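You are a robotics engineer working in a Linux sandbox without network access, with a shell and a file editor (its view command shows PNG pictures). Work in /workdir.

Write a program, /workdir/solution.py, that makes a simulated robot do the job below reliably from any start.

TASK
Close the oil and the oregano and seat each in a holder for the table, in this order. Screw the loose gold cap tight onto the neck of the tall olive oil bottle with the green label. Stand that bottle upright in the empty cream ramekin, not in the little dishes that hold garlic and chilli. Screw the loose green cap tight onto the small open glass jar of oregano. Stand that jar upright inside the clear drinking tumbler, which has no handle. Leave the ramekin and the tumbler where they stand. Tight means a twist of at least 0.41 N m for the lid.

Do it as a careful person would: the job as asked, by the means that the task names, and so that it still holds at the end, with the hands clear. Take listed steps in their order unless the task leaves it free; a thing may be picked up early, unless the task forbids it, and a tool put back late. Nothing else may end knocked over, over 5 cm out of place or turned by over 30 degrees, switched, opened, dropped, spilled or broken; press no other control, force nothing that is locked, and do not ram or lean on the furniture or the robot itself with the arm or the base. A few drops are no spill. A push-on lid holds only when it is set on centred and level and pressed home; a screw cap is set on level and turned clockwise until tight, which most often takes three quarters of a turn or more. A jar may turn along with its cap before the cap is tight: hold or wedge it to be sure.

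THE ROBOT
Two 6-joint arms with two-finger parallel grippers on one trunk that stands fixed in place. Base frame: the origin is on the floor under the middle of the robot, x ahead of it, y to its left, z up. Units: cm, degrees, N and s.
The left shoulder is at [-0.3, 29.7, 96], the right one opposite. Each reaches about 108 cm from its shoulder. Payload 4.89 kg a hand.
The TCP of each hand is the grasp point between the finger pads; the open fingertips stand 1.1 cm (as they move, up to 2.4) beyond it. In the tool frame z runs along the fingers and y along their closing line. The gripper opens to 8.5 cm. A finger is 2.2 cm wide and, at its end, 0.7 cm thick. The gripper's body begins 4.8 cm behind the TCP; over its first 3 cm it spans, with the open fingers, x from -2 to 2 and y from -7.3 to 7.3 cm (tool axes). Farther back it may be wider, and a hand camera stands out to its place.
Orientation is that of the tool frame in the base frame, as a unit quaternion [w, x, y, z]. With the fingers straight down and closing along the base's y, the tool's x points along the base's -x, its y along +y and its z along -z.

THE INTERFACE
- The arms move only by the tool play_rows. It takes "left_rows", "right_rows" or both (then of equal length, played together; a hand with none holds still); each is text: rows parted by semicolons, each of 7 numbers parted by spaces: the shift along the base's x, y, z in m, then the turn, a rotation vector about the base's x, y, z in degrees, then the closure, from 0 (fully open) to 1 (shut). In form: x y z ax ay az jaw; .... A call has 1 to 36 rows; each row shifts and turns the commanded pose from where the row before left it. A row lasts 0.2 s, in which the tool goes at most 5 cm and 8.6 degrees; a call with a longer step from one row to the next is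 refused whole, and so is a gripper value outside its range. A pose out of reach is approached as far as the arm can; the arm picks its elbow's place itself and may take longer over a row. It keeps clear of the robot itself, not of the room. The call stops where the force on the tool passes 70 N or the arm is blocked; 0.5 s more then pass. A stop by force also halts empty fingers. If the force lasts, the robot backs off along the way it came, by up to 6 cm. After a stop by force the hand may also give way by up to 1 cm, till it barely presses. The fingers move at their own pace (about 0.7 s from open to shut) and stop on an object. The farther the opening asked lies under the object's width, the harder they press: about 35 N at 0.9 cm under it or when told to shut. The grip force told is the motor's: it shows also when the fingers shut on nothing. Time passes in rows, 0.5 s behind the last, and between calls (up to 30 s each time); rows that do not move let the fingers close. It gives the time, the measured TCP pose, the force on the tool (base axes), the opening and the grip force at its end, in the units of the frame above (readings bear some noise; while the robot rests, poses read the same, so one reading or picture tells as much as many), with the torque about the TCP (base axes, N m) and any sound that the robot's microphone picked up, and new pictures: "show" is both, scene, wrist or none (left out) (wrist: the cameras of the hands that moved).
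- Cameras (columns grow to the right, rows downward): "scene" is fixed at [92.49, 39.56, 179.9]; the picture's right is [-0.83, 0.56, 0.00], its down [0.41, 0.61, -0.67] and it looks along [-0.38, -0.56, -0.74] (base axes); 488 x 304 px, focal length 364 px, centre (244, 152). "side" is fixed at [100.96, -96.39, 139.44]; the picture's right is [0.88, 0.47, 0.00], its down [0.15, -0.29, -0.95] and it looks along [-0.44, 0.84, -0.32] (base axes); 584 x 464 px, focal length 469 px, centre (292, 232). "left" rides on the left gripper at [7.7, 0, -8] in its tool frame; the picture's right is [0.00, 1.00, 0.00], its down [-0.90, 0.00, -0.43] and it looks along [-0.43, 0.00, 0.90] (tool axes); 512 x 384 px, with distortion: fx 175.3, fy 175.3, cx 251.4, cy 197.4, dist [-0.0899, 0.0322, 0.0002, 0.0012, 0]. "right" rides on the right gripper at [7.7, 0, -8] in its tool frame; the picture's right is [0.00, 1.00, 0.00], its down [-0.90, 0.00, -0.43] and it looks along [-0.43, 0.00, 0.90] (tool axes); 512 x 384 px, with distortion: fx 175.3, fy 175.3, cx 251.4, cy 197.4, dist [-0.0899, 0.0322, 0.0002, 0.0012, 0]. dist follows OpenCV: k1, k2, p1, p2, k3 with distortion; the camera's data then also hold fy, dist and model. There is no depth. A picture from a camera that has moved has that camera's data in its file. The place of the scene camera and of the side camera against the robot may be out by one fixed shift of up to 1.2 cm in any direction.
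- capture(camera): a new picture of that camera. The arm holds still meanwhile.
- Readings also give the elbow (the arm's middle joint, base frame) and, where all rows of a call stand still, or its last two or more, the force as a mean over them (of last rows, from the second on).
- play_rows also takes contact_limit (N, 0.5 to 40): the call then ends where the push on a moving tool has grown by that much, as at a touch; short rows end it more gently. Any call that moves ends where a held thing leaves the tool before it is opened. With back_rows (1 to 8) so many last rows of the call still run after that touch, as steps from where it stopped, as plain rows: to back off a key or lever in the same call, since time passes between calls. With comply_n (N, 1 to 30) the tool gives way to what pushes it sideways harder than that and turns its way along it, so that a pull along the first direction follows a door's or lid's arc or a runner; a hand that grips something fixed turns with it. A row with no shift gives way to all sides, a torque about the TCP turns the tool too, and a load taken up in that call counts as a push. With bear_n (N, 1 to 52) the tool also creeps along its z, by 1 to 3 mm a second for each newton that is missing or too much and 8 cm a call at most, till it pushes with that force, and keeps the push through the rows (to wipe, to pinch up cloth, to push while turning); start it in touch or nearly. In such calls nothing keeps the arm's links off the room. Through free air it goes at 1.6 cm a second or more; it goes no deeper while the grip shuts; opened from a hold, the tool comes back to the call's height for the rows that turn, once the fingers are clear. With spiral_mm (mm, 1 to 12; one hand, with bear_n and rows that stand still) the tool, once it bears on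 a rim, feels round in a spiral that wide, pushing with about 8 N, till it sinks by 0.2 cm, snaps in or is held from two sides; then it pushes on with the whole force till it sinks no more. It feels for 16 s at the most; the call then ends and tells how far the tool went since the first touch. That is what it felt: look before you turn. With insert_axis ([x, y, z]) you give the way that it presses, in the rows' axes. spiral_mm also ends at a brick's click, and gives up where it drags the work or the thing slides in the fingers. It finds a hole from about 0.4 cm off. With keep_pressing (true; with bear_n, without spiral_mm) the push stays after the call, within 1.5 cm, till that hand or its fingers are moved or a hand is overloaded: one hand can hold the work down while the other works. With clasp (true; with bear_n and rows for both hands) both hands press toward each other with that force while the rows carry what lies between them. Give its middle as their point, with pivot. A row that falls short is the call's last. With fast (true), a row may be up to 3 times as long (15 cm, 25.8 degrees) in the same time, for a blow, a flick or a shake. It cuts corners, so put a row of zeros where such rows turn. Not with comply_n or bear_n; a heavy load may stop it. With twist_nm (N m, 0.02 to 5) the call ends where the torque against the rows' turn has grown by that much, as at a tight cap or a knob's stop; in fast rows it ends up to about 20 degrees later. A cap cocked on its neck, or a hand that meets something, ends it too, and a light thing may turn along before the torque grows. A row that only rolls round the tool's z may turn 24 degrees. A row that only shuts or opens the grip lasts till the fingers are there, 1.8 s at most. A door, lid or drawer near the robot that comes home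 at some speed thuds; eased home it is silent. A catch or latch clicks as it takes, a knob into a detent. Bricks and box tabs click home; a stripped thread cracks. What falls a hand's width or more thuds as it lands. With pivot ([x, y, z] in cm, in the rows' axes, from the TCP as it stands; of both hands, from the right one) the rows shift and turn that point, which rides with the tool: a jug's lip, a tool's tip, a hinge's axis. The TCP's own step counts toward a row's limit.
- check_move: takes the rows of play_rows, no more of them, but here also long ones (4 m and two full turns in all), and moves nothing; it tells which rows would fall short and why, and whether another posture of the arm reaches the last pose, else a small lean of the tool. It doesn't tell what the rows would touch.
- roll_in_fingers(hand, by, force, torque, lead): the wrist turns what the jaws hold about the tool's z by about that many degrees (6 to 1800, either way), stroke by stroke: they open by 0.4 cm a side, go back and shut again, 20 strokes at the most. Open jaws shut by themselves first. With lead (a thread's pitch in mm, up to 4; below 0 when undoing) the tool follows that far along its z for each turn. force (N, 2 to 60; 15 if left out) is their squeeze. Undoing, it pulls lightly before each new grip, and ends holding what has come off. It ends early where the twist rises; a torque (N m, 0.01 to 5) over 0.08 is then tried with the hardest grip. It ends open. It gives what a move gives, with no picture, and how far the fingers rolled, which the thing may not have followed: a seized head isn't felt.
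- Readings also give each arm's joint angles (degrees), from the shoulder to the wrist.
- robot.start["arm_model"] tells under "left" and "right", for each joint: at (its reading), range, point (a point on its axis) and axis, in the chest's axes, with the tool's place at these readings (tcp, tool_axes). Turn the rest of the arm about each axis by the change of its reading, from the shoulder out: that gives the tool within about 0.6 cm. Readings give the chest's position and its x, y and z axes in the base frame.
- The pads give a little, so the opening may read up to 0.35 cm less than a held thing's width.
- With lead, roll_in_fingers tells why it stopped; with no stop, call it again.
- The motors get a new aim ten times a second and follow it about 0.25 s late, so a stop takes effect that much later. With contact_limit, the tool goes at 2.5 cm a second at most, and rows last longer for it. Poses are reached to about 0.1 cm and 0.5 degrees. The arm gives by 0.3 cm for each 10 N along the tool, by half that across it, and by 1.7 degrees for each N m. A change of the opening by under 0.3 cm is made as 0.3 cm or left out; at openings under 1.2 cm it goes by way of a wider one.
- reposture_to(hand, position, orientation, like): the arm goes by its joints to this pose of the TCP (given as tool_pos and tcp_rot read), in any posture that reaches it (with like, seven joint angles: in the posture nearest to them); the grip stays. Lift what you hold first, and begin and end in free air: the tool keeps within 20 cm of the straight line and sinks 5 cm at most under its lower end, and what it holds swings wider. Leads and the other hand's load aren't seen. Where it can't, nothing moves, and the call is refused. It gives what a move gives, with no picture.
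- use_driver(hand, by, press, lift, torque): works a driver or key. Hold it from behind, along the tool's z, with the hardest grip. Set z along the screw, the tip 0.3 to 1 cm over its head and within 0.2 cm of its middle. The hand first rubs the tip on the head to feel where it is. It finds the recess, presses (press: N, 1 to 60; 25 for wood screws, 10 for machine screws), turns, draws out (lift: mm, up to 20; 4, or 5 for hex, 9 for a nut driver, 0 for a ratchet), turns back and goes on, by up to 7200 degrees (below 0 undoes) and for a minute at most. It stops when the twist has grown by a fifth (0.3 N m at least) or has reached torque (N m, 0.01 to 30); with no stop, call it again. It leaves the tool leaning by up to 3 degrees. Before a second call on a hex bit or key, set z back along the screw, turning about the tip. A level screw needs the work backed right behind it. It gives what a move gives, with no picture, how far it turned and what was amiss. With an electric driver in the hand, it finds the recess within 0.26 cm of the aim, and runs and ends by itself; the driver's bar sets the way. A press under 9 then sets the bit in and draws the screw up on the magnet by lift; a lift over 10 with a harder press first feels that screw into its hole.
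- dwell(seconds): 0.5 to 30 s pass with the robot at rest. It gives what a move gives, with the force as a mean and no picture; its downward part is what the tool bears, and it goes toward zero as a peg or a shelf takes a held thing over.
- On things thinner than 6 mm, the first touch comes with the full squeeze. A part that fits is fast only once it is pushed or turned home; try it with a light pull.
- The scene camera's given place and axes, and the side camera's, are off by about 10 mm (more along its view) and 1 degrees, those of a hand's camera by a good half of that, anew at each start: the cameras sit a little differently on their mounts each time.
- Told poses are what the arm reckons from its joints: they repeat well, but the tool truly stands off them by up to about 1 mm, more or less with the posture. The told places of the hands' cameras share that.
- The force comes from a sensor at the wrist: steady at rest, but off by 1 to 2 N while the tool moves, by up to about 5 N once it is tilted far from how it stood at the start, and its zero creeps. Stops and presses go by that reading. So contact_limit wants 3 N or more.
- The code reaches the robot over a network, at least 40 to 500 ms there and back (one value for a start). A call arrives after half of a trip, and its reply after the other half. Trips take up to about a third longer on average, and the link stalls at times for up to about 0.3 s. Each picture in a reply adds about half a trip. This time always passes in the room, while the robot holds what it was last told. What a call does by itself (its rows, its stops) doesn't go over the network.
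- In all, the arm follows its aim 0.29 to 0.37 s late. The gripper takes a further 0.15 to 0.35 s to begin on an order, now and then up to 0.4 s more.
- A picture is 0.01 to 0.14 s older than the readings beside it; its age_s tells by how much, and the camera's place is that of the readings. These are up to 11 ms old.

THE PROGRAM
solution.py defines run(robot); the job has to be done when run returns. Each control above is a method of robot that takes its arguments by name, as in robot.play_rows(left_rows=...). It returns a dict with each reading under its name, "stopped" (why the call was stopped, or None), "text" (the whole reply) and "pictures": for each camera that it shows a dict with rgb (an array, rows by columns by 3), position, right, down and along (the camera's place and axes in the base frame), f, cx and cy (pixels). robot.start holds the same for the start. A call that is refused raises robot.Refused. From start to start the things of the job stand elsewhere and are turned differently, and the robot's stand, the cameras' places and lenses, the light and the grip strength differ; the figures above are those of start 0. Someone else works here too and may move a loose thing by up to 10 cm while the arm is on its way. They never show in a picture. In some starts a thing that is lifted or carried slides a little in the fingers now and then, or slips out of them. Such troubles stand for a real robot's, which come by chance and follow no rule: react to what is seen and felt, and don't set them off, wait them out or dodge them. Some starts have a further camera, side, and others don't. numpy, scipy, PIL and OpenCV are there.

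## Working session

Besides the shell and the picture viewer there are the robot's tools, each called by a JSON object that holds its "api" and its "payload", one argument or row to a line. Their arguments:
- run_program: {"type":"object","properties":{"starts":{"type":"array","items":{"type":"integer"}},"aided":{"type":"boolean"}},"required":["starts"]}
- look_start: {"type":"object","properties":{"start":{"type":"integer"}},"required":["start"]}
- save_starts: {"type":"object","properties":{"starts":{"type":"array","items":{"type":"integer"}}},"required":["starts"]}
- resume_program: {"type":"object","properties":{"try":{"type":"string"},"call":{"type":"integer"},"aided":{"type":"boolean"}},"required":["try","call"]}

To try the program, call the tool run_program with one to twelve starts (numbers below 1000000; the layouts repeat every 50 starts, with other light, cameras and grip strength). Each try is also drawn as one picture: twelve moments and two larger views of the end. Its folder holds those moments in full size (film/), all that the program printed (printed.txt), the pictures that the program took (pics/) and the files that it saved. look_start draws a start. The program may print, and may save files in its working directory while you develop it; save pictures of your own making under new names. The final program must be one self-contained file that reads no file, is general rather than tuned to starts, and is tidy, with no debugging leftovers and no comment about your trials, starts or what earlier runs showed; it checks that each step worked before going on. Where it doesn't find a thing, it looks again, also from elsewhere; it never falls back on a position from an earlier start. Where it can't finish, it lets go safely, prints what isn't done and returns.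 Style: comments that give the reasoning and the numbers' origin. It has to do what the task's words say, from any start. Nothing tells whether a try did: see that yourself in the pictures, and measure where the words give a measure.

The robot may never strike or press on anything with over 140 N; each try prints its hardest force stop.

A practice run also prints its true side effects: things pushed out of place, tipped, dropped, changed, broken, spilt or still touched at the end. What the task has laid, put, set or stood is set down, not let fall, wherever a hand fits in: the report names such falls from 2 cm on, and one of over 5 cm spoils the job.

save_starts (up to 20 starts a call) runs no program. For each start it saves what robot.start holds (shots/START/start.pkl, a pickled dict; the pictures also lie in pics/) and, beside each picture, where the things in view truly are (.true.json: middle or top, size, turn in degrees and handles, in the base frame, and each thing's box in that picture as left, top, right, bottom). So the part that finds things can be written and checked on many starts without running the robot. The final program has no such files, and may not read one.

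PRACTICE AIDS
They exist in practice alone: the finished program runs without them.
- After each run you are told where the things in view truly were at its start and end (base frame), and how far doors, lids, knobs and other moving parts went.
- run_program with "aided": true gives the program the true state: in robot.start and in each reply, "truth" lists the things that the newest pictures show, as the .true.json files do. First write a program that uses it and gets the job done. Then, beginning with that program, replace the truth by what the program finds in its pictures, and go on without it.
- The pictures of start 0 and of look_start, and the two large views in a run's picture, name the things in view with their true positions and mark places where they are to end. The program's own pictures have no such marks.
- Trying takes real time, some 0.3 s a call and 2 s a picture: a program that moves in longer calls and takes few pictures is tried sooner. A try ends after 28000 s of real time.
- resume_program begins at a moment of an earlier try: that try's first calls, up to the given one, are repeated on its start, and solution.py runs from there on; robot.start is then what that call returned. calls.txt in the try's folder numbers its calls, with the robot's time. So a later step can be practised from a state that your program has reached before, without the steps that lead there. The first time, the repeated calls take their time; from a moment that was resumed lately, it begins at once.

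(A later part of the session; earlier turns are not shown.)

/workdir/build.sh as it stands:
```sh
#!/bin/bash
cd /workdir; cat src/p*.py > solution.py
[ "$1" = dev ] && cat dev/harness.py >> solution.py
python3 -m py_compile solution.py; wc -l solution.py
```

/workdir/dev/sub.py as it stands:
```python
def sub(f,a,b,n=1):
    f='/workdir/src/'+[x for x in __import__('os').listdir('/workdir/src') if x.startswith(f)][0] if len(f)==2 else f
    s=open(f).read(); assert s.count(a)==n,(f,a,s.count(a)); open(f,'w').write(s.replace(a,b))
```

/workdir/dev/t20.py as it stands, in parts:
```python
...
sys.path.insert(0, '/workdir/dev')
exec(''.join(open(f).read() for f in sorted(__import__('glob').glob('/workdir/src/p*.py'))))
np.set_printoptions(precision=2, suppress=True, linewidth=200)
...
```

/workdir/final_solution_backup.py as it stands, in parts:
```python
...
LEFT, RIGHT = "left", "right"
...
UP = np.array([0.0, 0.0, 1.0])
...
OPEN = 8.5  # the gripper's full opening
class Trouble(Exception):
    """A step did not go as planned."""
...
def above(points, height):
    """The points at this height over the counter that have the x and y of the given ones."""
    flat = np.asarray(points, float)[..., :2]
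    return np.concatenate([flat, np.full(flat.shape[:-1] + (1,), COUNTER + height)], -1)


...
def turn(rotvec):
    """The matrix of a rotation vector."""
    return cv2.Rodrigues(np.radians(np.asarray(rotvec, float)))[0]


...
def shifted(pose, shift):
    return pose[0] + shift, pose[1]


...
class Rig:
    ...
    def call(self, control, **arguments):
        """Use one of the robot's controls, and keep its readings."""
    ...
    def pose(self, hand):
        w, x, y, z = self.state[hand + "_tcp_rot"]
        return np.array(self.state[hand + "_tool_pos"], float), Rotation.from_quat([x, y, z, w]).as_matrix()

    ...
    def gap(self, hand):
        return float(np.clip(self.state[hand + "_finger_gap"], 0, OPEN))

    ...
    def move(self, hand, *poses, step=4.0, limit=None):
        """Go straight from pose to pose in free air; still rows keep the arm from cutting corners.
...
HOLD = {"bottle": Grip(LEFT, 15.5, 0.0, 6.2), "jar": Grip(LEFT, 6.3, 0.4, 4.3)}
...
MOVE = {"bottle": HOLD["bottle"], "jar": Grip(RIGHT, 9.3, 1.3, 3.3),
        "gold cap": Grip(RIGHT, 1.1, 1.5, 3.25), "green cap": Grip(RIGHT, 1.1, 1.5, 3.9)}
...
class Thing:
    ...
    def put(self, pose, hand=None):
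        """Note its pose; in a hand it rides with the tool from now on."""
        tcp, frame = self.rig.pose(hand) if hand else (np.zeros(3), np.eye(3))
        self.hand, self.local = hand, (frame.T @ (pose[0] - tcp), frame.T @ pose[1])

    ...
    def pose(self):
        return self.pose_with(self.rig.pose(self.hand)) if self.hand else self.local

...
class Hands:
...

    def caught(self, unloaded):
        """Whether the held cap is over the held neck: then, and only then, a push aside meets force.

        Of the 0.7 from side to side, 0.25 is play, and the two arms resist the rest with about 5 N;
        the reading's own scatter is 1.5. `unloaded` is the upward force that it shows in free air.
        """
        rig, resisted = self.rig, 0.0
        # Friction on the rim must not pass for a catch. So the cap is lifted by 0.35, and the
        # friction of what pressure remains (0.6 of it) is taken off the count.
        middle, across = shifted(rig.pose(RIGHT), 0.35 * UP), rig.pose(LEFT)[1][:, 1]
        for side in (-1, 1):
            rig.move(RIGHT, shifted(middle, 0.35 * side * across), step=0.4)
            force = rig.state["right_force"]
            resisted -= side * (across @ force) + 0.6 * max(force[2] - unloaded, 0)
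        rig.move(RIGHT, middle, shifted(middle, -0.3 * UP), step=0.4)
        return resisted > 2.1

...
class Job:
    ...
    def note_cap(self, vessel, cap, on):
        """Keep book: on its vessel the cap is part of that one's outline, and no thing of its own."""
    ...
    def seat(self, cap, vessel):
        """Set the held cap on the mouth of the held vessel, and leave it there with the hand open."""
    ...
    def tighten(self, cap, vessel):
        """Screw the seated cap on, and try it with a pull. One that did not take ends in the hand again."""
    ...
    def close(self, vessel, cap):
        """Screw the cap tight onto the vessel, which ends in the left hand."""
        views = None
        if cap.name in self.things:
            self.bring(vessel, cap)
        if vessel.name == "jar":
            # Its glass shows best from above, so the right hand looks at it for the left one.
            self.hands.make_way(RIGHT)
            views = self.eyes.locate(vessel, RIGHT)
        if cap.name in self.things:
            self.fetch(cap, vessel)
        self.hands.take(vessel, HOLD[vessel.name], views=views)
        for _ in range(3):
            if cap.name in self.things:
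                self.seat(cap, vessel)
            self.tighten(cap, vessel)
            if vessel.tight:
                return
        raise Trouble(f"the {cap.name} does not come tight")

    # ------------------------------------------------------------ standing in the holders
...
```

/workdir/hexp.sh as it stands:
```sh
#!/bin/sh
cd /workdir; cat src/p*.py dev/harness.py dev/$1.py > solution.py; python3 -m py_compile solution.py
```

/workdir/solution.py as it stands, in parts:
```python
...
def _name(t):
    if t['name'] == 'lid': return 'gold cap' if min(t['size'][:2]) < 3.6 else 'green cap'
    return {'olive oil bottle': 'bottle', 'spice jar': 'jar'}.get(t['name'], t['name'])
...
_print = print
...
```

{"api": "run_program", "payload": {
  "starts": [400,404,409,412,417,423,426,431,435,441,444,448],
  "aided": true
}}

```text
start 400: the program ran to its end; ended at 563 s after 214 calls; force stops 0; side effects: none; picture: runs/073_start400/film.png
truly, at the start (base frame, cm): olive oil bottle middle [77.4, 6.1, 105.8], turned 1.0 degrees; ramekin middle [64.8, 12.5, 93.7], turned -22.0 degrees; spice jar middle [72.4, -11.0, 96.4], turned 18.0 degrees; tumbler middle [78.5, -51.4, 96.0], turned 171.0 degrees
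truly, at the end (base frame, cm): olive oil bottle middle [64.9, 12.6, 106.6], turned -17.0 degrees; ramekin middle [64.8, 12.5, 93.7], turned -21.0 degrees; spice jar middle [78.2, -51.5, 97.6], turned 5.0 degrees; tumbler middle [78.5, -51.4, 96.0], turned 171.0 degrees; lid middle [64.9, 12.6, 120.3], turned 4.0 degrees; lid middle [78.2, -51.5, 102.0], turned 122.0 degrees
truly, parts that move: kitchen scale tare button slides from 0 (shut) to 2 (open) mm: -0 at the start, -0 to -0 on the way, -0 at the end; top drawer slides from 0 (shut) to 575 (open) mm: 0 at the start, 0 to 0 on the way, 0 at the end; second drawer slides from 0 (shut) to 575 (open) mm: 0 at the start, 0 to 0 on the way, 0 at the end
PUSH gold cap cos 0.90 new (6.1, [3.1, 3.2]) old (4.7, [2.4, 2.6]) | over -1.3 off 0.00 tilt 0/0 at [75.2, -22.0] -> over -1.3 off 0.00 tilt 0/0 at [75.2, -22.0]
PUSH green cap cos 0.05 new (7.4, [5.6, 2.0]) old (4.4, [4.0, 0.4]) | over -1.2 off 0.10 tilt 0/0 at [72.3, -11.1] -> over -1.1 off 0.00 tilt 0/1 at [72.3, -11.1]
Both are closed and stand in their holders.

start 404: the program ran to its end; ended at 627 s after 215 calls; force stops 0; side effects: none; picture: runs/073_start404/film.png
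truly, at the start (base frame, cm): olive oil bottle middle [70.9, 1.6, 105.8], turned 177.0 degrees; ramekin middle [72.8, 26.2, 93.7], turned 103.0 degrees; spice jar middle [80.8, -12.2, 96.4], turned 44.0 degrees; tumbler middle [66.2, -16.7, 96.0], turned -174.0 degrees
truly, at the end (base frame, cm): olive oil bottle middle [72.8, 26.3, 106.6], turned 173.0 degrees; ramekin middle [72.8, 26.2, 93.7], turned 103.0 degrees; spice jar middle [66.3, -17.0, 97.6], turned 9.0 degrees; tumbler middle [66.2, -16.7, 96.0], turned -174.0 degrees; lid middle [72.8, 26.3, 120.3], turned 80.0 degrees; lid middle [66.3, -17.0, 102.0], turned 56.0 degrees
truly, parts that move: back left burner knob turns from 0 (shut) to 165 (open) degrees: 0 at the start, 0 to 0 on the way, 0 at the end; top drawer slides from 0 (shut) to 575 (open) mm: 0 at the start, 0 to 0 on the way, 0 at the end; second drawer slides from 0 (shut) to 575 (open) mm: 0 at the start, 0 to 0 on the way, 0 at the end
PUSH gold cap cos 0.74 new (4.7, [-0.1, 5.0]) old (5.0, [1.1, 4.0]) | over -1.4 off 0.14 tilt 1/1 at [71.4, -28.2] -> over -1.3 off 0.28 tilt 0/1 at [71.3, -28.2]
PUSH green cap cos 0.16 new (5.2, [0.7, 4.6]) old (6.2, [3.3, 2.9]) | over -1.2 off 0.00 tilt 0/0 at [80.9, -12.2] -> over -1.0 off 0.10 tilt 0/1 at [80.9, -12.2]
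Both are closed and stand in their holders.

start 409: the program ran to its end; ended at 605 s after 244 calls; force stops 0; side effects: none; picture: runs/073_start409/film.png
truly, at the start (base frame, cm): olive oil bottle middle [78.1, 4.5, 105.8], turned 49.0 degrees; ramekin middle [76.9, 44.1, 93.7], turned 151.0 degrees; spice jar middle [57.6, 10.6, 96.4], turned 89.0 degrees; tumbler middle [78.7, -38.0, 96.0], turned 81.0 degrees
truly, at the end (base frame, cm): olive oil bottle middle [76.9, 44.1, 106.6], turned 110.0 degrees; ramekin middle [76.9, 44.1, 93.7], turned 151.0 degrees; spice jar middle [78.5, -38.2, 97.6], turned 71.0 degrees; tumbler middle [78.7, -38.0, 96.0], turned 81.0 degrees; lid middle [76.9, 44.1, 120.3], turned -133.0 degrees; lid middle [78.5, -38.2, 102.0], turned 89.0 degrees
truly, parts that move: back left burner knob turns from 0 (shut) to 165 (open) degrees: 0 at the start, 0 to 0 on the way, 0 at the end; top drawer slides from 0 (shut) to 575 (open) mm: 0 at the start, 0 to 0 on the way, 0 at the end; second drawer slides from 0 (shut) to 575 (open) mm: 0 at the start, 0 to 0 on the way, 0 at the end; kitchen scale tare button slides from 0 (shut) to 2 (open) mm: -0 at the start, -0 to -0 on the way, -0 at the end
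PUSH gold cap cos 0.36 new (3.9, [2.4, 2.5]) old (5.7, [3.7, 2.3]) | over -1.3 off 0.10 tilt 0/0 at [72.2, -14.3] -> over -1.3 off 0.20 tilt 0/0 at [72.2, -14.3]
PUSH green cap cos 0.12 new (8.7, [6.1, 2.7]) old (6.8, [3.0, 3.9]) | over -1.2 off 0.00 tilt 0/0 at [57.5, 10.6] -> over -1.1 off 0.00 tilt 0/1 at [57.6, 10.5]
Both are closed and stand in their holders.

start 412: the program ran to its end; ended at 659 s after 235 calls; force stops 0; side effects: none; picture: runs/073_start412/film.png
truly, at the start (base frame, cm): olive oil bottle middle [77.2, 2.4, 105.8], turned -115.0 degrees; ramekin middle [74.6, 44.9, 93.7], turned 132.0 degrees; spice jar middle [86.8, 0.0, 96.4], turned 47.0 degrees; tumbler middle [86.8, -26.4, 96.0], turned 75.0 degrees
truly, at the end (base frame, cm): olive oil bottle middle [74.6, 44.8, 106.6], turned -80.0 degrees; ramekin middle [74.6, 44.9, 93.7], turned 132.0 degrees; spice jar middle [86.7, -26.5, 97.6], turned 42.0 degrees; tumbler middle [86.8, -26.4, 96.0], turned 75.0 degrees; lid middle [74.6, 44.8, 120.3], turned 41.0 degrees
truly, parts that move: back left burner knob turns from 0 (shut) to 165 (open) degrees: 0 at the start, 0 to 0 on the way, 0 at the end; top drawer slides from 0 (shut) to 575 (open) mm: 0 at the start, 0 to 0 on the way, 0 at the end; front left burner knob turns from 0 (shut) to 165 (open) degrees: 0 at the start, 0 to 0 on the way, 0 at the end; second drawer slides from 0 (shut) to 575 (open) mm: 0 at the start, 0 to 0 on the way, 0 at the end; kitchen scale tare button slides from 0 (shut) to 2 (open) mm: -0 at the start, -0 to -0 on the way, -0 at the end
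PUSH gold cap cos 0.98 new (5.7, [3.4, 2.3]) old (3.3, [1.3, 2.0]) | over -1.4 off 0.00 tilt 0/0 at [74.1, -18.9] -> over -1.3 off 0.14 tilt 0/0 at [74.2, -18.9]
PUSH green cap cos 0.58 new (6.2, [2.6, 3.8]) old (5.3, [2.5, 3.1]) | over -1.2 off 0.00 tilt 0/0 at [83.1, -7.1] -> over -1.1 off 0.10 tilt 0/0 at [83.1, -7.1]
Both are closed and stand in their holders.

start 417: the program ran to its end; ended at 553 s after 221 calls; force stops 0; side effects: none; picture: runs/073_start417/film.png
truly, at the start (base frame, cm): olive oil bottle middle [59.8, -2.9, 105.8], turned 174.0 degrees; ramekin middle [64.6, 44.0, 93.7], turned 172.0 degrees; spice jar middle [80.9, -17.9, 96.4], turned 110.0 degrees; tumbler middle [60.8, -37.0, 96.0], turned -39.0 degrees
truly, at the end (base frame, cm): olive oil bottle middle [64.6, 44.0, 106.6], turned -171.0 degrees; ramekin middle [64.6, 44.0, 93.7], turned 172.0 degrees; spice jar middle [60.6, -37.0, 97.6], turned 106.0 degrees; tumbler middle [60.8, -37.0, 96.0], turned -39.0 degrees; lid middle [64.6, 44.0, 120.3], turned 78.0 degrees; lid middle [60.6, -37.0, 102.0], turned 117.0 degrees
truly, parts that move: kitchen scale tare button slides from 0 (shut) to 2 (open) mm: -0 at the start, -0 to -0 on the way, -0 at the end; back left burner knob turns from 0 (shut) to 165 (open) degrees: 0 at the start, 0 to 0 on the way, 0 at the end; top drawer slides from 0 (shut) to 575 (open) mm: 0 at the start, 0 to 0 on the way, 0 at the end; second drawer slides from 0 (shut) to 575 (open) mm: 0 at the start, 0 to 0 on the way, 0 at the end; front left burner knob turns from 0 (shut) to 165 (open) degrees: 0 at the start, 0 to 0 on the way, 0 at the end
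PUSH gold cap cos 0.98 new (6.4, [4.6, 2.1]) old (5.3, [4.3, 1.7]) | over -1.3 off 0.14 tilt 0/0 at [63.3, -20.6] -> over -1.3 off 0.00 tilt 0/0 at [63.3, -20.6]
PUSH green cap cos 0.06 new (8.9, [6.8, 2.1]) old (4.1, [4.2, -0.2]) | over -1.2 off 0.00 tilt 0/0 at [80.8, -17.9] -> over -1.2 off 0.14 tilt 0/1 at [80.9, -18.0]
Both are closed and stand in their holders.

start 423: the program ran to its end; ended at 523 s after 227 calls; force stops 0; side effects: none; picture: runs/073_start423/film.png
truly, at the start (base frame, cm): olive oil bottle middle [74.5, 1.8, 105.8], turned -98.0 degrees; ramekin middle [78.7, 15.3, 93.7], turned -116.0 degrees; spice jar middle [65.6, -1.1, 96.4], turned 131.0 degrees; tumbler middle [79.3, -39.4, 96.0], turned -76.0 degrees
truly, at the end (base frame, cm): olive oil bottle middle [78.7, 15.4, 106.6], turned -100.0 degrees; ramekin middle [78.7, 15.3, 93.7], turned -116.0 degrees; spice jar middle [79.0, -39.4, 97.6], turned 130.0 degrees; tumbler middle [79.3, -39.4, 96.0], turned -76.0 degrees; lid middle [78.7, 15.3, 120.3], turned 127.0 degrees; lid middle [79.0, -39.4, 102.0], turned 147.0 degrees
truly, parts that move: back left burner knob turns from 0 (shut) to 165 (open) degrees: 0 at the start, 0 to 0 on the way, 0 at the end; top drawer slides from 0 (shut) to 575 (open) mm: 0 at the start, 0 to 0 on the way, 0 at the end; second drawer slides from 0 (shut) to 575 (open) mm: 0 at the start, 0 to 0 on the way, 0 at the end
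PUSH gold cap cos 0.74 new (5.8, [3.4, 2.8]) old (5.1, [2.7, 3.1]) | over -1.3 off 0.10 tilt 0/0 at [74.4, -19.0] -> over -1.3 off 0.14 tilt 0/0 at [74.4, -19.0]
PUSH green cap cos 0.04 new (7.8, [4.2, 3.7]) old (6.2, [3.9, 2.2]) | over -1.2 off 0.10 tilt 0/0 at [65.5, -1.2] -> over -1.1 off 0.00 tilt 1/0 at [65.6, -1.2]
Both are closed and stand in their holders.

start 426: the program ran to its end; ended at 531 s after 219 calls; force stops 0; side effects: none; picture: runs/073_start426/film.png
truly, at the start (base frame, cm): olive oil bottle middle [71.9, 2.8, 105.8], turned 34.0 degrees; ramekin middle [75.4, 40.6, 93.7], turned -146.0 degrees; spice jar middle [57.5, -22.8, 96.4], turned -174.0 degrees; tumbler middle [63.1, -39.8, 96.0], turned 150.0 degrees
truly, at the end (base frame, cm): olive oil bottle middle [75.3, 40.7, 106.6], turned 105.0 degrees; ramekin middle [75.3, 40.7, 93.7], turned -145.0 degrees; spice jar middle [62.9, -39.8, 97.6], turned 153.0 degrees; tumbler middle [63.1, -39.8, 96.0], turned 150.0 degrees; lid middle [75.3, 40.7, 120.3], turned 132.0 degrees; lid middle [62.9, -39.8, 102.0], turned 83.0 degrees
truly, parts that move: kitchen scale tare button slides from 0 (shut) to 2 (open) mm: -0 at the start, -0 to -0 on the way, -0 at the end; top drawer slides from 0 (shut) to 575 (open) mm: 0 at the start, 0 to 0 on the way, 0 at the end; second drawer slides from 0 (shut) to 575 (open) mm: 0 at the start, 0 to 0 on the way, 0 at the end; back left burner knob turns from 0 (shut) to 165 (open) degrees: 0 at the start, 0 to 0 on the way, 0 at the end; front left burner knob turns from 0 (shut) to 165 (open) degrees: 0 at the start, 0 to 0 on the way, 0 at the end
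PUSH gold cap cos 0.94 new (5.0, [3.5, 1.6]) old (4.9, [3.5, 1.6]) | over -1.3 off 0.00 tilt 0/0 at [68.1, -6.9] -> over -1.3 off 0.10 tilt 0/0 at [68.1, -6.9]
PUSH green cap cos 0.02 new (7.8, [6.5, 1.4]) old (6.3, [3.0, 3.4]) | over -1.2 off 0.00 tilt 0/0 at [57.5, -22.8] -> over -1.1 off 0.00 tilt 0/0 at [57.5, -22.8]
Both are closed and stand in their holders.

start 431: the program ran to its end; ended at 629 s after 252 calls; force stops 0; side effects: none; picture: runs/073_start431/film.png
truly, at the start (base frame, cm): olive oil bottle middle [69.5, 16.3, 105.8], turned 81.0 degrees; ramekin middle [69.3, 27.8, 93.7], turned 150.0 degrees; spice jar middle [86.1, 0.4, 96.4], turned 52.0 degrees; tumbler middle [68.5, -24.6, 96.0], turned 13.0 degrees
truly, at the end (base frame, cm): olive oil bottle middle [69.3, 27.7, 106.6], turned 88.0 degrees; ramekin middle [69.3, 27.8, 93.7], turned 150.0 degrees; spice jar middle [68.5, -24.6, 97.6], turned 24.0 degrees; tumbler middle [68.5, -24.6, 96.0], turned 13.0 degrees; lid middle [69.3, 27.7, 120.3], turned 69.0 degrees; lid middle [68.5, -24.6, 102.0], turned 31.0 degrees
truly, parts that move: top drawer slides from 0 (shut) to 575 (open) mm: 0 at the start, 0 to 0 on the way, 0 at the end; back left burner knob turns from 0 (shut) to 165 (open) degrees: 0 at the start, 0 to 0 on the way, 0 at the end; second drawer slides from 0 (shut) to 575 (open) mm: 0 at the start, 0 to 0 on the way, 0 at the end
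Trouble in screwing the gold cap onto the bottle: the bottle is not found.
PUSH gold cap cos 0.78 new (4.8, [3.5, 1.3]) old (4.4, [3.3, 1.3]) | over -1.4 off 0.10 tilt 0/0 at [72.0, -34.1] -> over -1.3 off 0.00 tilt 0/0 at [72.0, -34.1]
PUSH green cap cos 0.61 new (7.1, [3.9, 3.2]) old (6.7, [3.7, 3.0]) | over -1.2 off 0.10 tilt 0/0 at [80.9, -3.9] -> over -1.1 off 0.00 tilt 0/0 at [80.8, -3.9]
Both are closed and stand in their holders.

start 435: the program ran to its end; ended at 496 s after 209 calls; force stops 0; side effects: none; picture: runs/073_start435/film.png
truly, at the start (base frame, cm): olive oil bottle middle [59.8, 16.5, 105.8], turned -19.0 degrees; ramekin middle [74.0, 28.3, 93.7], turned 87.0 degrees; spice jar middle [73.4, -1.2, 96.4], turned 156.0 degrees; tumbler middle [76.1, -28.0, 96.0], turned -15.0 degrees
truly, at the end (base frame, cm): olive oil bottle middle [74.1, 28.4, 106.6], turned -1.0 degrees; ramekin middle [74.1, 28.4, 93.7], turned 88.0 degrees; spice jar middle [75.9, -28.0, 97.6], turned 125.0 degrees; tumbler middle [76.1, -28.0, 96.0], turned -15.0 degrees; lid middle [74.1, 28.4, 120.3], turned -32.0 degrees; lid middle [75.9, -28.0, 102.1], turned 74.0 degrees
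truly, parts that move: kitchen scale tare button slides from 0 (shut) to 2 (open) mm: -0 at the start, -0 to -0 on the way, -0 at the end; back left burner knob turns from 0 (shut) to 165 (open) degrees: 0 at the start, 0 to 0 on the way, 0 at the end; top drawer slides from 0 (shut) to 575 (open) mm: 0 at the start, 0 to 0 on the way, 0 at the end; second drawer slides from 0 (shut) to 575 (open) mm: 0 at the start, 0 to 0 on the way, 0 at the end
PUSH gold cap cos 0.37 new (5.2, [3.3, 1.9]) old (4.1, [2.2, 2.0]) | over -1.4 off 0.00 tilt 0/0 at [72.5, -15.9] -> over -1.3 off 0.10 tilt 0/0 at [72.5, -15.8]
PUSH green cap cos 0.10 new (7.5, [4.8, 3.1]) old (7.4, [3.7, 3.7]) | over -1.2 off 0.00 tilt 0/0 at [73.4, -1.1] -> over -1.1 off 0.00 tilt 0/0 at [73.4, -1.2]
Both are closed and stand in their holders.

start 441: the program ran to its end; ended at 549 s after 218 calls; force stops 0; side effects: none; picture: runs/073_start441/film.png
truly, at the start (base frame, cm): olive oil bottle middle [73.3, -11.8, 105.8], turned -180.0 degrees; ramekin middle [63.1, 24.7, 93.7], turned 137.0 degrees; spice jar middle [71.7, -2.7, 96.4], turned 57.0 degrees; tumbler middle [65.8, -32.0, 96.0], turned 103.0 degrees
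truly, at the end (base frame, cm): olive oil bottle middle [63.0, 24.6, 106.6], turned 173.0 degrees; ramekin middle [63.1, 24.7, 93.7], turned 137.0 degrees; spice jar middle [65.5, -31.8, 97.6], turned 30.0 degrees; tumbler middle [65.8, -32.0, 96.0], turned 103.0 degrees; lid middle [63.0, 24.6, 120.3], turned -31.0 degrees; lid middle [65.5, -31.8, 102.0], turned 92.0 degrees
truly, parts that move: back left burner knob turns from 0 (shut) to 165 (open) degrees: 0 at the start, 0 to 0 on the way, 0 at the end; top drawer slides from 0 (shut) to 575 (open) mm: 0 at the start, 0 to 0 on the way, 0 at the end; second drawer slides from 0 (shut) to 575 (open) mm: 0 at the start, 0 to 0 on the way, 0 at the end; front left burner knob turns from 0 (shut) to 165 (open) degrees: 0 at the start, 0 to 0 on the way, 0 at the end
PUSH gold cap cos 0.45 new (4.8, [4.3, 0.8]) old (5.3, [3.4, 2.3]) | over -1.3 off 0.14 tilt 0/0 at [71.0, -13.0] -> over -1.3 off 0.00 tilt 1/0 at [71.0, -13.1]
PUSH green cap cos 0.01 new (7.3, [3.0, 4.3]) old (5.4, [3.2, 2.3]) | over -1.2 off 0.00 tilt 0/0 at [71.7, -2.8] -> over -1.1 off 0.00 tilt 0/0 at [71.7, -2.8]
Both are closed and stand in their holders.

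start 444: the program ran to its end; ended at 586 s after 218 calls; force stops 0; side effects: none; picture: runs/073_start444/film.png
truly, at the start (base frame, cm): olive oil bottle middle [73.2, 18.8, 105.8], turned 132.0 degrees; ramekin middle [66.9, 32.0, 93.7], turned 4.0 degrees; spice jar middle [82.3, -19.3, 96.4], turned 152.0 degrees; tumbler middle [70.5, -30.2, 96.0], turned 50.0 degrees
truly, at the end (base frame, cm): olive oil bottle middle [66.8, 32.0, 106.6], turned 180.0 degrees; ramekin middle [66.8, 31.9, 93.7], turned 4.0 degrees; spice jar middle [70.8, -31.2, 97.6], turned 117.0 degrees; tumbler middle [70.5, -30.2, 96.0], turned 50.0 degrees; lid middle [66.8, 32.0, 120.3], turned 147.0 degrees; lid middle [70.8, -31.2, 102.0], turned 69.0 degrees
truly, parts that move: kitchen scale tare button slides from 0 (shut) to 2 (open) mm: -0 at the start, -0 to -0 on the way, -0 at the end; back left burner knob turns from 0 (shut) to 165 (open) degrees: 0 at the start, 0 to 0 on the way, 0 at the end; top drawer slides from 0 (shut) to 575 (open) mm: 0 at the start, 0 to 0 on the way, 0 at the end; second drawer slides from 0 (shut) to 575 (open) mm: 0 at the start, 0 to 0 on the way, 0 at the end
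PUSH gold cap cos 0.81 new (3.6, [2.9, 1.3]) old (4.6, [2.1, 2.6]) | over -1.4 off 0.10 tilt 0/0 at [66.4, -2.5] -> over -1.4 off 0.00 tilt 0/0 at [66.4, -2.5]
PUSH green cap cos 0.05 new (7.1, [6.7, 0.4]) old (5.8, [3.1, 2.7]) | over -1.2 off 0.10 tilt 1/1 at [82.2, -19.3] -> over -1.2 off 0.00 tilt 1/1 at [82.2, -19.3]
Both are closed and stand in their holders.

start 448: the program ran to its end; ended at 517 s after 203 calls; force stops 0; side effects: none; picture: runs/073_start448/film.png
truly, at the start (base frame, cm): olive oil bottle middle [81.1, -8.4, 105.8], turned 53.0 degrees; ramekin middle [73.1, 23.2, 93.7], turned 31.0 degrees; spice jar middle [65.5, -2.9, 96.4], turned 167.0 degrees; tumbler middle [79.7, -33.9, 96.0], turned -29.0 degrees
truly, at the end (base frame, cm): olive oil bottle middle [73.2, 23.2, 106.6], turned 81.0 degrees; ramekin middle [73.1, 23.2, 93.7], turned 31.0 degrees; spice jar middle [79.3, -33.9, 97.6], turned 137.0 degrees; tumbler middle [79.7, -33.9, 96.0], turned -29.0 degrees; lid middle [73.2, 23.2, 120.3], turned 96.0 degrees; lid middle [79.3, -33.9, 102.0], turned -24.0 degrees
truly, parts that move: back left burner knob turns from 0 (shut) to 165 (open) degrees: 0 at the start, 0 to 0 on the way, 0 at the end; top drawer slides from 0 (shut) to 575 (open) mm: 0 at the start, 0 to 0 on the way, 0 at the end; second drawer slides from 0 (shut) to 575 (open) mm: 0 at the start, 0 to 0 on the way, 0 at the end
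PUSH gold cap cos 0.78 new (4.7, [2.2, 2.9]) old (5.0, [2.0, 3.3]) | over -1.3 off 0.10 tilt 0/0 at [74.4, -19.0] -> over -1.3 off 0.10 tilt 0/0 at [74.4, -18.9]
PUSH green cap cos 0.11 new (7.1, [4.0, 3.0]) old (5.8, [3.2, 2.6]) | over -1.2 off 0.00 tilt 0/0 at [65.5, -2.9] -> over -1.1 off 0.10 tilt 0/0 at [65.5, -2.9]
Both are closed and stand in their holders.
```

```bash
cd /workdir && sed -n 1,14p runs/073_start431/log.txt | cut -c1-200; cat dev/exp12.py | head -40; cat dev/sub.py; grep -n "def caught" src/p*.py; grep -n "does not come tight" src/p*.py
python3 - <<'EOF'
exec(open('/workdir/dev/sub.py').read())
import glob
def where(t): return [f[-5:-3] for f in sorted(glob.glob('/workdir/src/p*.py')) if t in open(f).read()][0]
sub(where('def caught'), '''        Of the 0.7 from side to side, 0.25 is play, and the two arms resist the rest with about 5 N;
        the reading's own scatter is 1.5. `unloaded` is the upward force that it shows in free air.
        """
        rig, resisted = self.rig, 0.0
        # Friction on the rim must not pass for a catch. So the cap is lifted by 0.35, and the
        # friction of what pressure remains (0.6 of it) is taken off the count.
        middle, across = shifted(rig.pose(RIGHT), 0.35 * UP), rig.pose(LEFT)[1][:, 1]
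        for side in (-1, 1):
            rig.move(RIGHT, shifted(middle, 0.35 * side * across), step=0.4)
            force = rig.state["right_force"]
            resisted -= side * (across @ force) + 0.6 * max(force[2] - unloaded, 0)
''', '''        Of the 0.8 from side to side, 0.25 is play, and the two arms resist the rest with about 6 N;
        the reading's own scatter is 1.5. `unloaded` is the upward force that it shows in free air.
        """
        rig, resisted = self.rig, 0.0
        # Friction on the rim must not pass for a catch. So the cap is lifted by 0.35, and the
        # friction of what pressure remains (0.6 of it) is taken off the count.
        middle = shifted(rig.pose(RIGHT), 0.35 * UP)
        # The push goes along the pads: across them, fingertips that stand out under the cap would meet the neck.
        along = middle[1][:, 0]
        for side in (-1, 1):
            rig.move(RIGHT, shifted(middle, 0.4 * side * along), step=0.4)
            force = rig.state["right_force"]
            resisted -= side * (along @ force) + 0.6 * max(force[2] - unloaded, 0)
''')
sub(where('does not come tight'), '''        for _ in range(3):
            if cap.name in self.things:
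                self.seat(cap, vessel)
            self.tighten(cap, vessel)
            if vessel.tight:
                return
        raise Trouble(f"the {cap.name} does not come tight")
''', '''        if cap.name in self.things:
            self.seat(cap, vessel)
        self.tighten(cap, vessel)
        if not vessel.tight:
            # A cap that did not take may be askew in the fingers: it is set down level and fetched anew.
            raise Trouble(f"the {cap.name} does not come tight")
''')
EOF
./build.sh; diff final_solution_backup.py solution.py; awk 'length>120' solution.py
```

```text
 > survey (call 0)
  24.3     candidates bottle survey 0.36 0.36 [71.1 15.4] | 0.27 0.27 [ 97.8 -33. ] err [ 1.6 -0.9  0. ] tilt 0.0/0 yaw 2
  24.3 PRINT Trouble in screwing the gold cap onto the bottle: the bottle is not found.
  24.3 > let_go (call 20)
  24.3 > let_go (call 20)
  24.3 > survey (call 20)
  58.9     candidates bottle survey 0.76 0.76 [69.4 16.4] | 0.34 0.34 [71.3 15.6] err [-0.12  0.1   0.  ] tilt 0.0/0 yaw 0
  58.9     candidates tumbler survey 0.71 0.71 [ 68.7 -24.6] | 0.40 0.40 [68.4 27.4] err [0.22 0.04 0.  ] tilt 0.0/0
  58.9     candidates ramekin survey 0.83 0.83 [69.3 27.9] | 0.28 0.56 [ 98.7 -33. ] err [0.04 0.14 0.  ] tilt 0.0/0
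  58.9     candidates green cap survey 0.73 0.73 [ 74.9 -15.1] | 0.31 0.71 [73.1  0.1] err [-0.09 -0.06  0.  ] tilt 0.0/0 (old)
  58.9     candidates gold cap survey 0.76 0.76 [73.1  0. ] | 0.34 0.34 [ 95.9 -33.2] err [0.05 0.02 0.  ] tilt 0.0/0 (old)
  58.9     candidates jar survey 0.46 0.46 [86.   0.4] | 0.22 0.22 [71.1 21.8] err [-0.07  0.02  0.  ] tilt 0.0/0
  76.1     candidates jar [24, 25] 0.64 0.64 [86.1  0.3] | 0.23 0.23 [84.7 -2. ] err [-0.04 -0.05  0.  ] tilt 0.0/0
  80.4 > take bottle [ 72.2 -34.   91.4] (call 46)

def prep(job):
    """the jar has just fallen out of the right hand, over the tumbler"""
    rig = job.rig; T = {_name(t): t for t in rig.call('capture', camera='scene')['truth']}
    (b, gc, r), (j, c, t) = job.sets
    b.put((above(T['bottle']['centre'], .8), turn(UP * T['bottle']['yaw']))); r.put((above(T['bottle']['centre'], 0), np.eye(3)))
    b.tight = j.tight = True; b.loose = r.loose = False
    job.note_cap(b, gc, True); job.note_cap(j, c, True)
    rig.closure[RIGHT] = 1; rig.closure[LEFT] = 1 - rig.gap(LEFT) / OPEN
    tcp = rig.pose(RIGHT)[0]; j.grip = HOIST['jar']; j.put((tcp - 10.5 * UP, np.eye(3)), RIGHT)
    t.put((above(T['tumbler']['centre'], 0), np.eye(3))); job.eyes.rounds = 1
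    shots = pickle.loads(__import__('base64').b64decode(MOUNT)); job.eyes.speckle.error = shots; job.planner.edge = 60
MOUNT = b'gASVGgEAAAAAAAB9lCiMBGxlZnSUjBZudW1weS5fY29yZS5tdWx0aWFycmF5lIwMX3JlY29uc3RydWN0lJOUjAVudW1weZSMB25kYXJyYXmUk5RLAIWUQwFilIeUUpQoSwFLBoWUaAWMBWR0eXBllJOUjAJmOJSJiIeUUpQoSwOMATyUTk5OSv////9K/////0sAdJRiiUMwt5/SUPvv4r/5PCSJPY7BP9SP7RSf8NG/nUYIR9Qizj9wYhSwxg3jv0S//FoVBOM/lHSUYowFcmlnaHSUaARoB0sAhZRoCYeUUpQoSwFLBoWUaBGJQzCtMPEFoAnGP4EUhXtjP6Q/jpc6lSCZ1b9m2tUR5gOZv/obJNUzRoo/UzgEwVhH5b+UdJRidS4='
def sub(f,a,b,n=1):
    f='/workdir/src/'+[x for x in __import__('os').listdir('/workdir/src') if x.startswith(f)][0] if len(f)==2 else f
    s=open(f).read(); assert s.count(a)==n,(f,a,s.count(a)); open(f,'w').write(s.replace(a,b))
src/p7_job.py:139:    def caught(self, unloaded):
src/p7_job.py:454:        raise Trouble(f"the {cap.name} does not come tight")
1834 solution.pyTraceback (most recent call last):
  File "<stdin>", line 4, in <module>
  File "<string>", line 2, in sub
IndexError: list index out of range
```

```bash
cd /workdir && python3 - <<'EOF'
exec(open('/workdir/dev/sub.py').read())
sub('p7', '''        Of the 0.7 from side to side, 0.25 is play, and the two arms resist the rest with about 5 N;
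        the reading's own scatter is 1.5. `unloaded` is the upward force that it shows in free air.
        """
        rig, resisted = self.rig, 0.0
        # Friction on the rim must not pass for a catch. So the cap is lifted by 0.35, and the
        # friction of what pressure remains (0.6 of it) is taken off the count.
        middle, across = shifted(rig.pose(RIGHT), 0.35 * UP), rig.pose(LEFT)[1][:, 1]
        for side in (-1, 1):
            rig.move(RIGHT, shifted(middle, 0.35 * side * across), step=0.4)
            force = rig.state["right_force"]
            resisted -= side * (across @ force) + 0.6 * max(force[2] - unloaded, 0)
''', '''        Of the 0.8 from side to side, 0.25 is play, and the two arms resist the rest with about 6 N;
        the reading's own scatter is 1.5. `unloaded` is the upward force that it shows in free air.
        """
        rig, resisted = self.rig, 0.0
        # Friction on the rim must not pass for a catch. So the cap is lifted by 0.35, and the
        # friction of what pressure remains (0.6 of it) is taken off the count.
        middle = shifted(rig.pose(RIGHT), 0.35 * UP)
        # The push goes along the pads: across them, fingertips that stand out under the cap would meet the neck.
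        along = middle[1][:, 0]
        for side in (-1, 1):
            rig.move(RIGHT, shifted(middle, 0.4 * side * along), step=0.4)
            force = rig.state["right_force"]
            resisted -= side * (along @ force) + 0.6 * max(force[2] - unloaded, 0)
''')
sub('p7', '''        for _ in range(3):
            if cap.name in self.things:
                self.seat(cap, vessel)
            self.tighten(cap, vessel)
            if vessel.tight:
                return
        raise Trouble(f"the {cap.name} does not come tight")
''', '''        if cap.name in self.things:
            self.seat(cap, vessel)
        self.tighten(cap, vessel)
        if not vessel.tight:
            # A cap that did not take may be askew in the fingers: it is set down level and fetched anew.
            raise Trouble(f"the {cap.name} does not come tight")
''')
EOF
./build.sh; diff final_solution_backup.py solution.py | grep -c '^[<>]'; awk 'length>120' solution.py
cat > dev/exp14.py <<'EOF'

MODE = "@MODE@"
def prep(job):
    """the left hand holds the jar; the right one is over it with the green cap"""
    rig = job.rig; T = {_name(t): t for t in rig.call('capture', camera='scene')['truth']}
    (b, gc, r), (j, c, t) = job.sets
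    b.put((above([66.6, 31.9], .8), turn(UP * 174))); r.put((above([66.7, 31.8], 0), np.eye(3)))
    b.tight = True; b.loose = r.loose = False; job.note_cap(b, gc, True)
    t.put((above([70.5, -30.2], 0), np.eye(3))); job.eyes.rounds = 1; job.planner.edge = 55
    rig.closure[LEFT] = 1; j.grip = HOLD['jar']; j.put((above([82.05, -19.15], 0), np.eye(3)), LEFT)
    c.grip = MOVE['green cap']
    try:
        if MODE == 'hover':
            rig.closure[RIGHT] = 1
            c.put((above([82.05, -19.15], 11.9), np.eye(3)), RIGHT)
            job.seat(c, j)
        else:
            rig.closure[RIGHT] = 1 - rig.gap(RIGHT) / OPEN
            c.put((above([82.05, -19.15], 8.9), np.eye(3)), RIGHT); job.note_cap(j, c, True)
        job.tighten(c, j)
        _print('after the first go: tight', j.tight, 'cap in hand', c.name in job.things)
    except Trouble as e:
        _print('first go:', e)
EOF
sed 's/@MODE@/hover/' dev/exp14.py > dev/exp14a.py; sed 's/@MODE@/askew/' dev/exp14.py > dev/exp14b.py; grep -n "arm_model\|robot.start" dev/*.py src/p*.py | head -8; ./hexp.sh exp14a
```

```text
1835 solution.py
23
dev/e1.py:3:    print(robot.start.get('truth'))
dev/e4.py:2:    print([k for k in robot.start if not k.startswith(('left','right'))])
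dev/harness.py:97:            pickle.dump(dict(hand=hand, goals=list(itertools.islice(copy, 3)), edge=self.edge, dishes=self.dishes, start={k: v for k, v in self.rig.robot.start.items() if k != 'pictures'}, state={k: v for k, v in self.rig.state.items() if k != 'pictures'},
dev/lib0.py:18:        m=start['arm_model'][hand]; s.keep=[0,1,3,4,5,6]
dev/lib0.py:43:        s.r=robot; s.last=robot.start; s.jaw={'left':0.,'right':0.}; s.n=0
dev/lib0.py:44:        s.arm={h:Arm(robot.start,h) for h in ('left','right')} if 'arm_model' in robot.start else {'left':0,'right':0}
dev/probe_state.py:3:    s = robot.start
dev/probe_tight.py:3:    s = robot.start
```

{"api": "resume_program", "payload": {
  "try": "067_start44",
  "call": 189,
  "aided": true
}}

```text
start 44: the program ran to its end; ended at 663 s after 84 calls; force stops 0; side effects: none; picture: runs/074_start44/film.png
truly, at the start (base frame, cm): olive oil bottle middle [73.2, 18.8, 105.8], turned 132.0 degrees; ramekin middle [66.9, 32.0, 93.7], turned 4.0 degrees; spice jar middle [82.3, -19.3, 96.4], turned 152.0 degrees; tumbler middle [70.5, -30.2, 96.0], turned 50.0 degrees
truly, at the end (base frame, cm): olive oil bottle middle [66.6, 31.9, 106.6], turned 174.0 degrees; ramekin middle [66.7, 31.8, 93.7], turned 4.0 degrees; spice jar middle [70.2, -30.1, 97.6], turned 119.0 degrees; tumbler middle [70.5, -30.2, 96.0], turned 50.0 degrees; lid middle [66.6, 31.8, 120.3], turned 135.0 degrees; lid middle [70.2, -30.1, 102.0], turned 62.0 degrees
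truly, parts that move: top drawer slides from 0 (shut) to 575 (open) mm: 0 at the start, 0 to 0 on the way, 0 at the end; back left burner knob turns from 0 (shut) to 165 (open) degrees: 0 at the start, 0 to 0 on the way, 0 at the end
after the first go: tight True cap in hand False
Both are closed and stand in their holders.
```

```bash
cd /workdir && sed -n 1,24p runs/074_start44/log.txt | cut -c1-170; ./hexp.sh exp14b
```

```text
 456.5 > seat green cap jar (call 1)
 458.0     carry green cap  [ 82.05 -19.14 103.3 ] err [ 0.05 -0.14 -1.  ] tilt 0.0/1 gap 3.84 F [-0.8, 0.8, -0.3] T [-0.13, -0.14, -0.01]
 461.2     lower green cap 0.08001007445905373 [ 82.05 -19.14 100.38] err [ 0.05 -0.13 -1.02] tilt 0.2/1 gap 3.84 F [-0.3, 0.0, 0.7] T [0.01, -0.08, 0.03]
 462.9        side force [-0.2, -0.1, -0.4]
 464.7        side force [-0.5, -0.3, -0.3]
 466.6        side force [-0.6, -0.1, -0.2]
 466.6     caught False
 477.7   call 7 play_rows STOP stopped in row 3 (right hand): it sank and bears again, or is held from two sides; the commanded pose is now t
 477.7   call 7 play_rows ['the right tool went since the first touch: [0.14, -0.23, -1.11]']
 480.9        side force [5.8, -3.7, -1.0]
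 482.5        side force [-2.6, 0.2, -0.7]
 484.6        side force [0.2, -0.1, 0.9]
 484.6     caught True
 484.6     insert green cap True [ 82.24 -19.29  99.31] err [ 0.04 -0.08 -0.99] tilt 0.2/1 gap 3.84 F [0.2, -0.1, 0.9] T [-0.08, 0.06, 0.0]
 486.5 > tighten green cap jar (call 12)
 496.9     pinch gap 3.93
 496.9     pinch green cap 3.93
 496.9 > roll green cap 720 (call 17)
 525.0   call 18 roll_in_fingers STOP the twist at the wrist rose to the torque asked for
 525.0   call 18 roll_in_fingers ['fingers rolled: 308.0', 'strokes: 4']
 525.0     rolled True 308.0
 526.8     pinch gap 3.87
 526.8     pinch green cap 3.87
 529.1   call 20 play_rows STOP stopped in row 8 (right hand): the force on the tool changed by as much as was asked; the commanded pose now l
```

{"api": "resume_program", "payload": {
  "try": "067_start44",
  "call": 195,
  "aided": true
}}

```text
start 44: the program ran to its end; ended at 836 s after 136 calls; force stops 0; side effects: none; picture: runs/075_start44/film.png
truly, at the start (base frame, cm): olive oil bottle middle [73.2, 18.8, 105.8], turned 132.0 degrees; ramekin middle [66.9, 32.0, 93.7], turned 4.0 degrees; spice jar middle [82.3, -19.3, 96.4], turned 152.0 degrees; tumbler middle [70.5, -30.2, 96.0], turned 50.0 degrees
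truly, at the end (base frame, cm): olive oil bottle middle [66.6, 31.9, 106.6], turned 174.0 degrees; ramekin middle [66.7, 31.8, 93.7], turned 4.0 degrees; spice jar middle [70.4, -30.1, 97.6], turned 135.0 degrees; tumbler middle [70.5, -30.2, 96.0], turned 50.0 degrees; lid middle [66.6, 31.8, 120.3], turned 135.0 degrees; lid middle [70.4, -30.1, 102.0], turned -31.0 degrees
truly, parts that move: top drawer slides from 0 (shut) to 575 (open) mm: 0 at the start, 0 to 0 on the way, 0 at the end; back left burner knob turns from 0 (shut) to 165 (open) degrees: 0 at the start, 0 to 0 on the way, 0 at the end; second drawer slides from 0 (shut) to 575 (open) mm: 0 at the start, 0 to 0 on the way, 0 at the end
after the first go: tight False cap in hand True
Both are closed and stand in their holders.
```

```bash
cd /workdir && ./build.sh && cp -r src src_v7 && cp solution.py final_solution_backup.py && md5sum solution.py && grep -c "truth\|pickle\|_print" solution.py
```

```text
1835 solution.py
a5e7d3244be27b07effc7ecadfa29a44  solution.py
0
```

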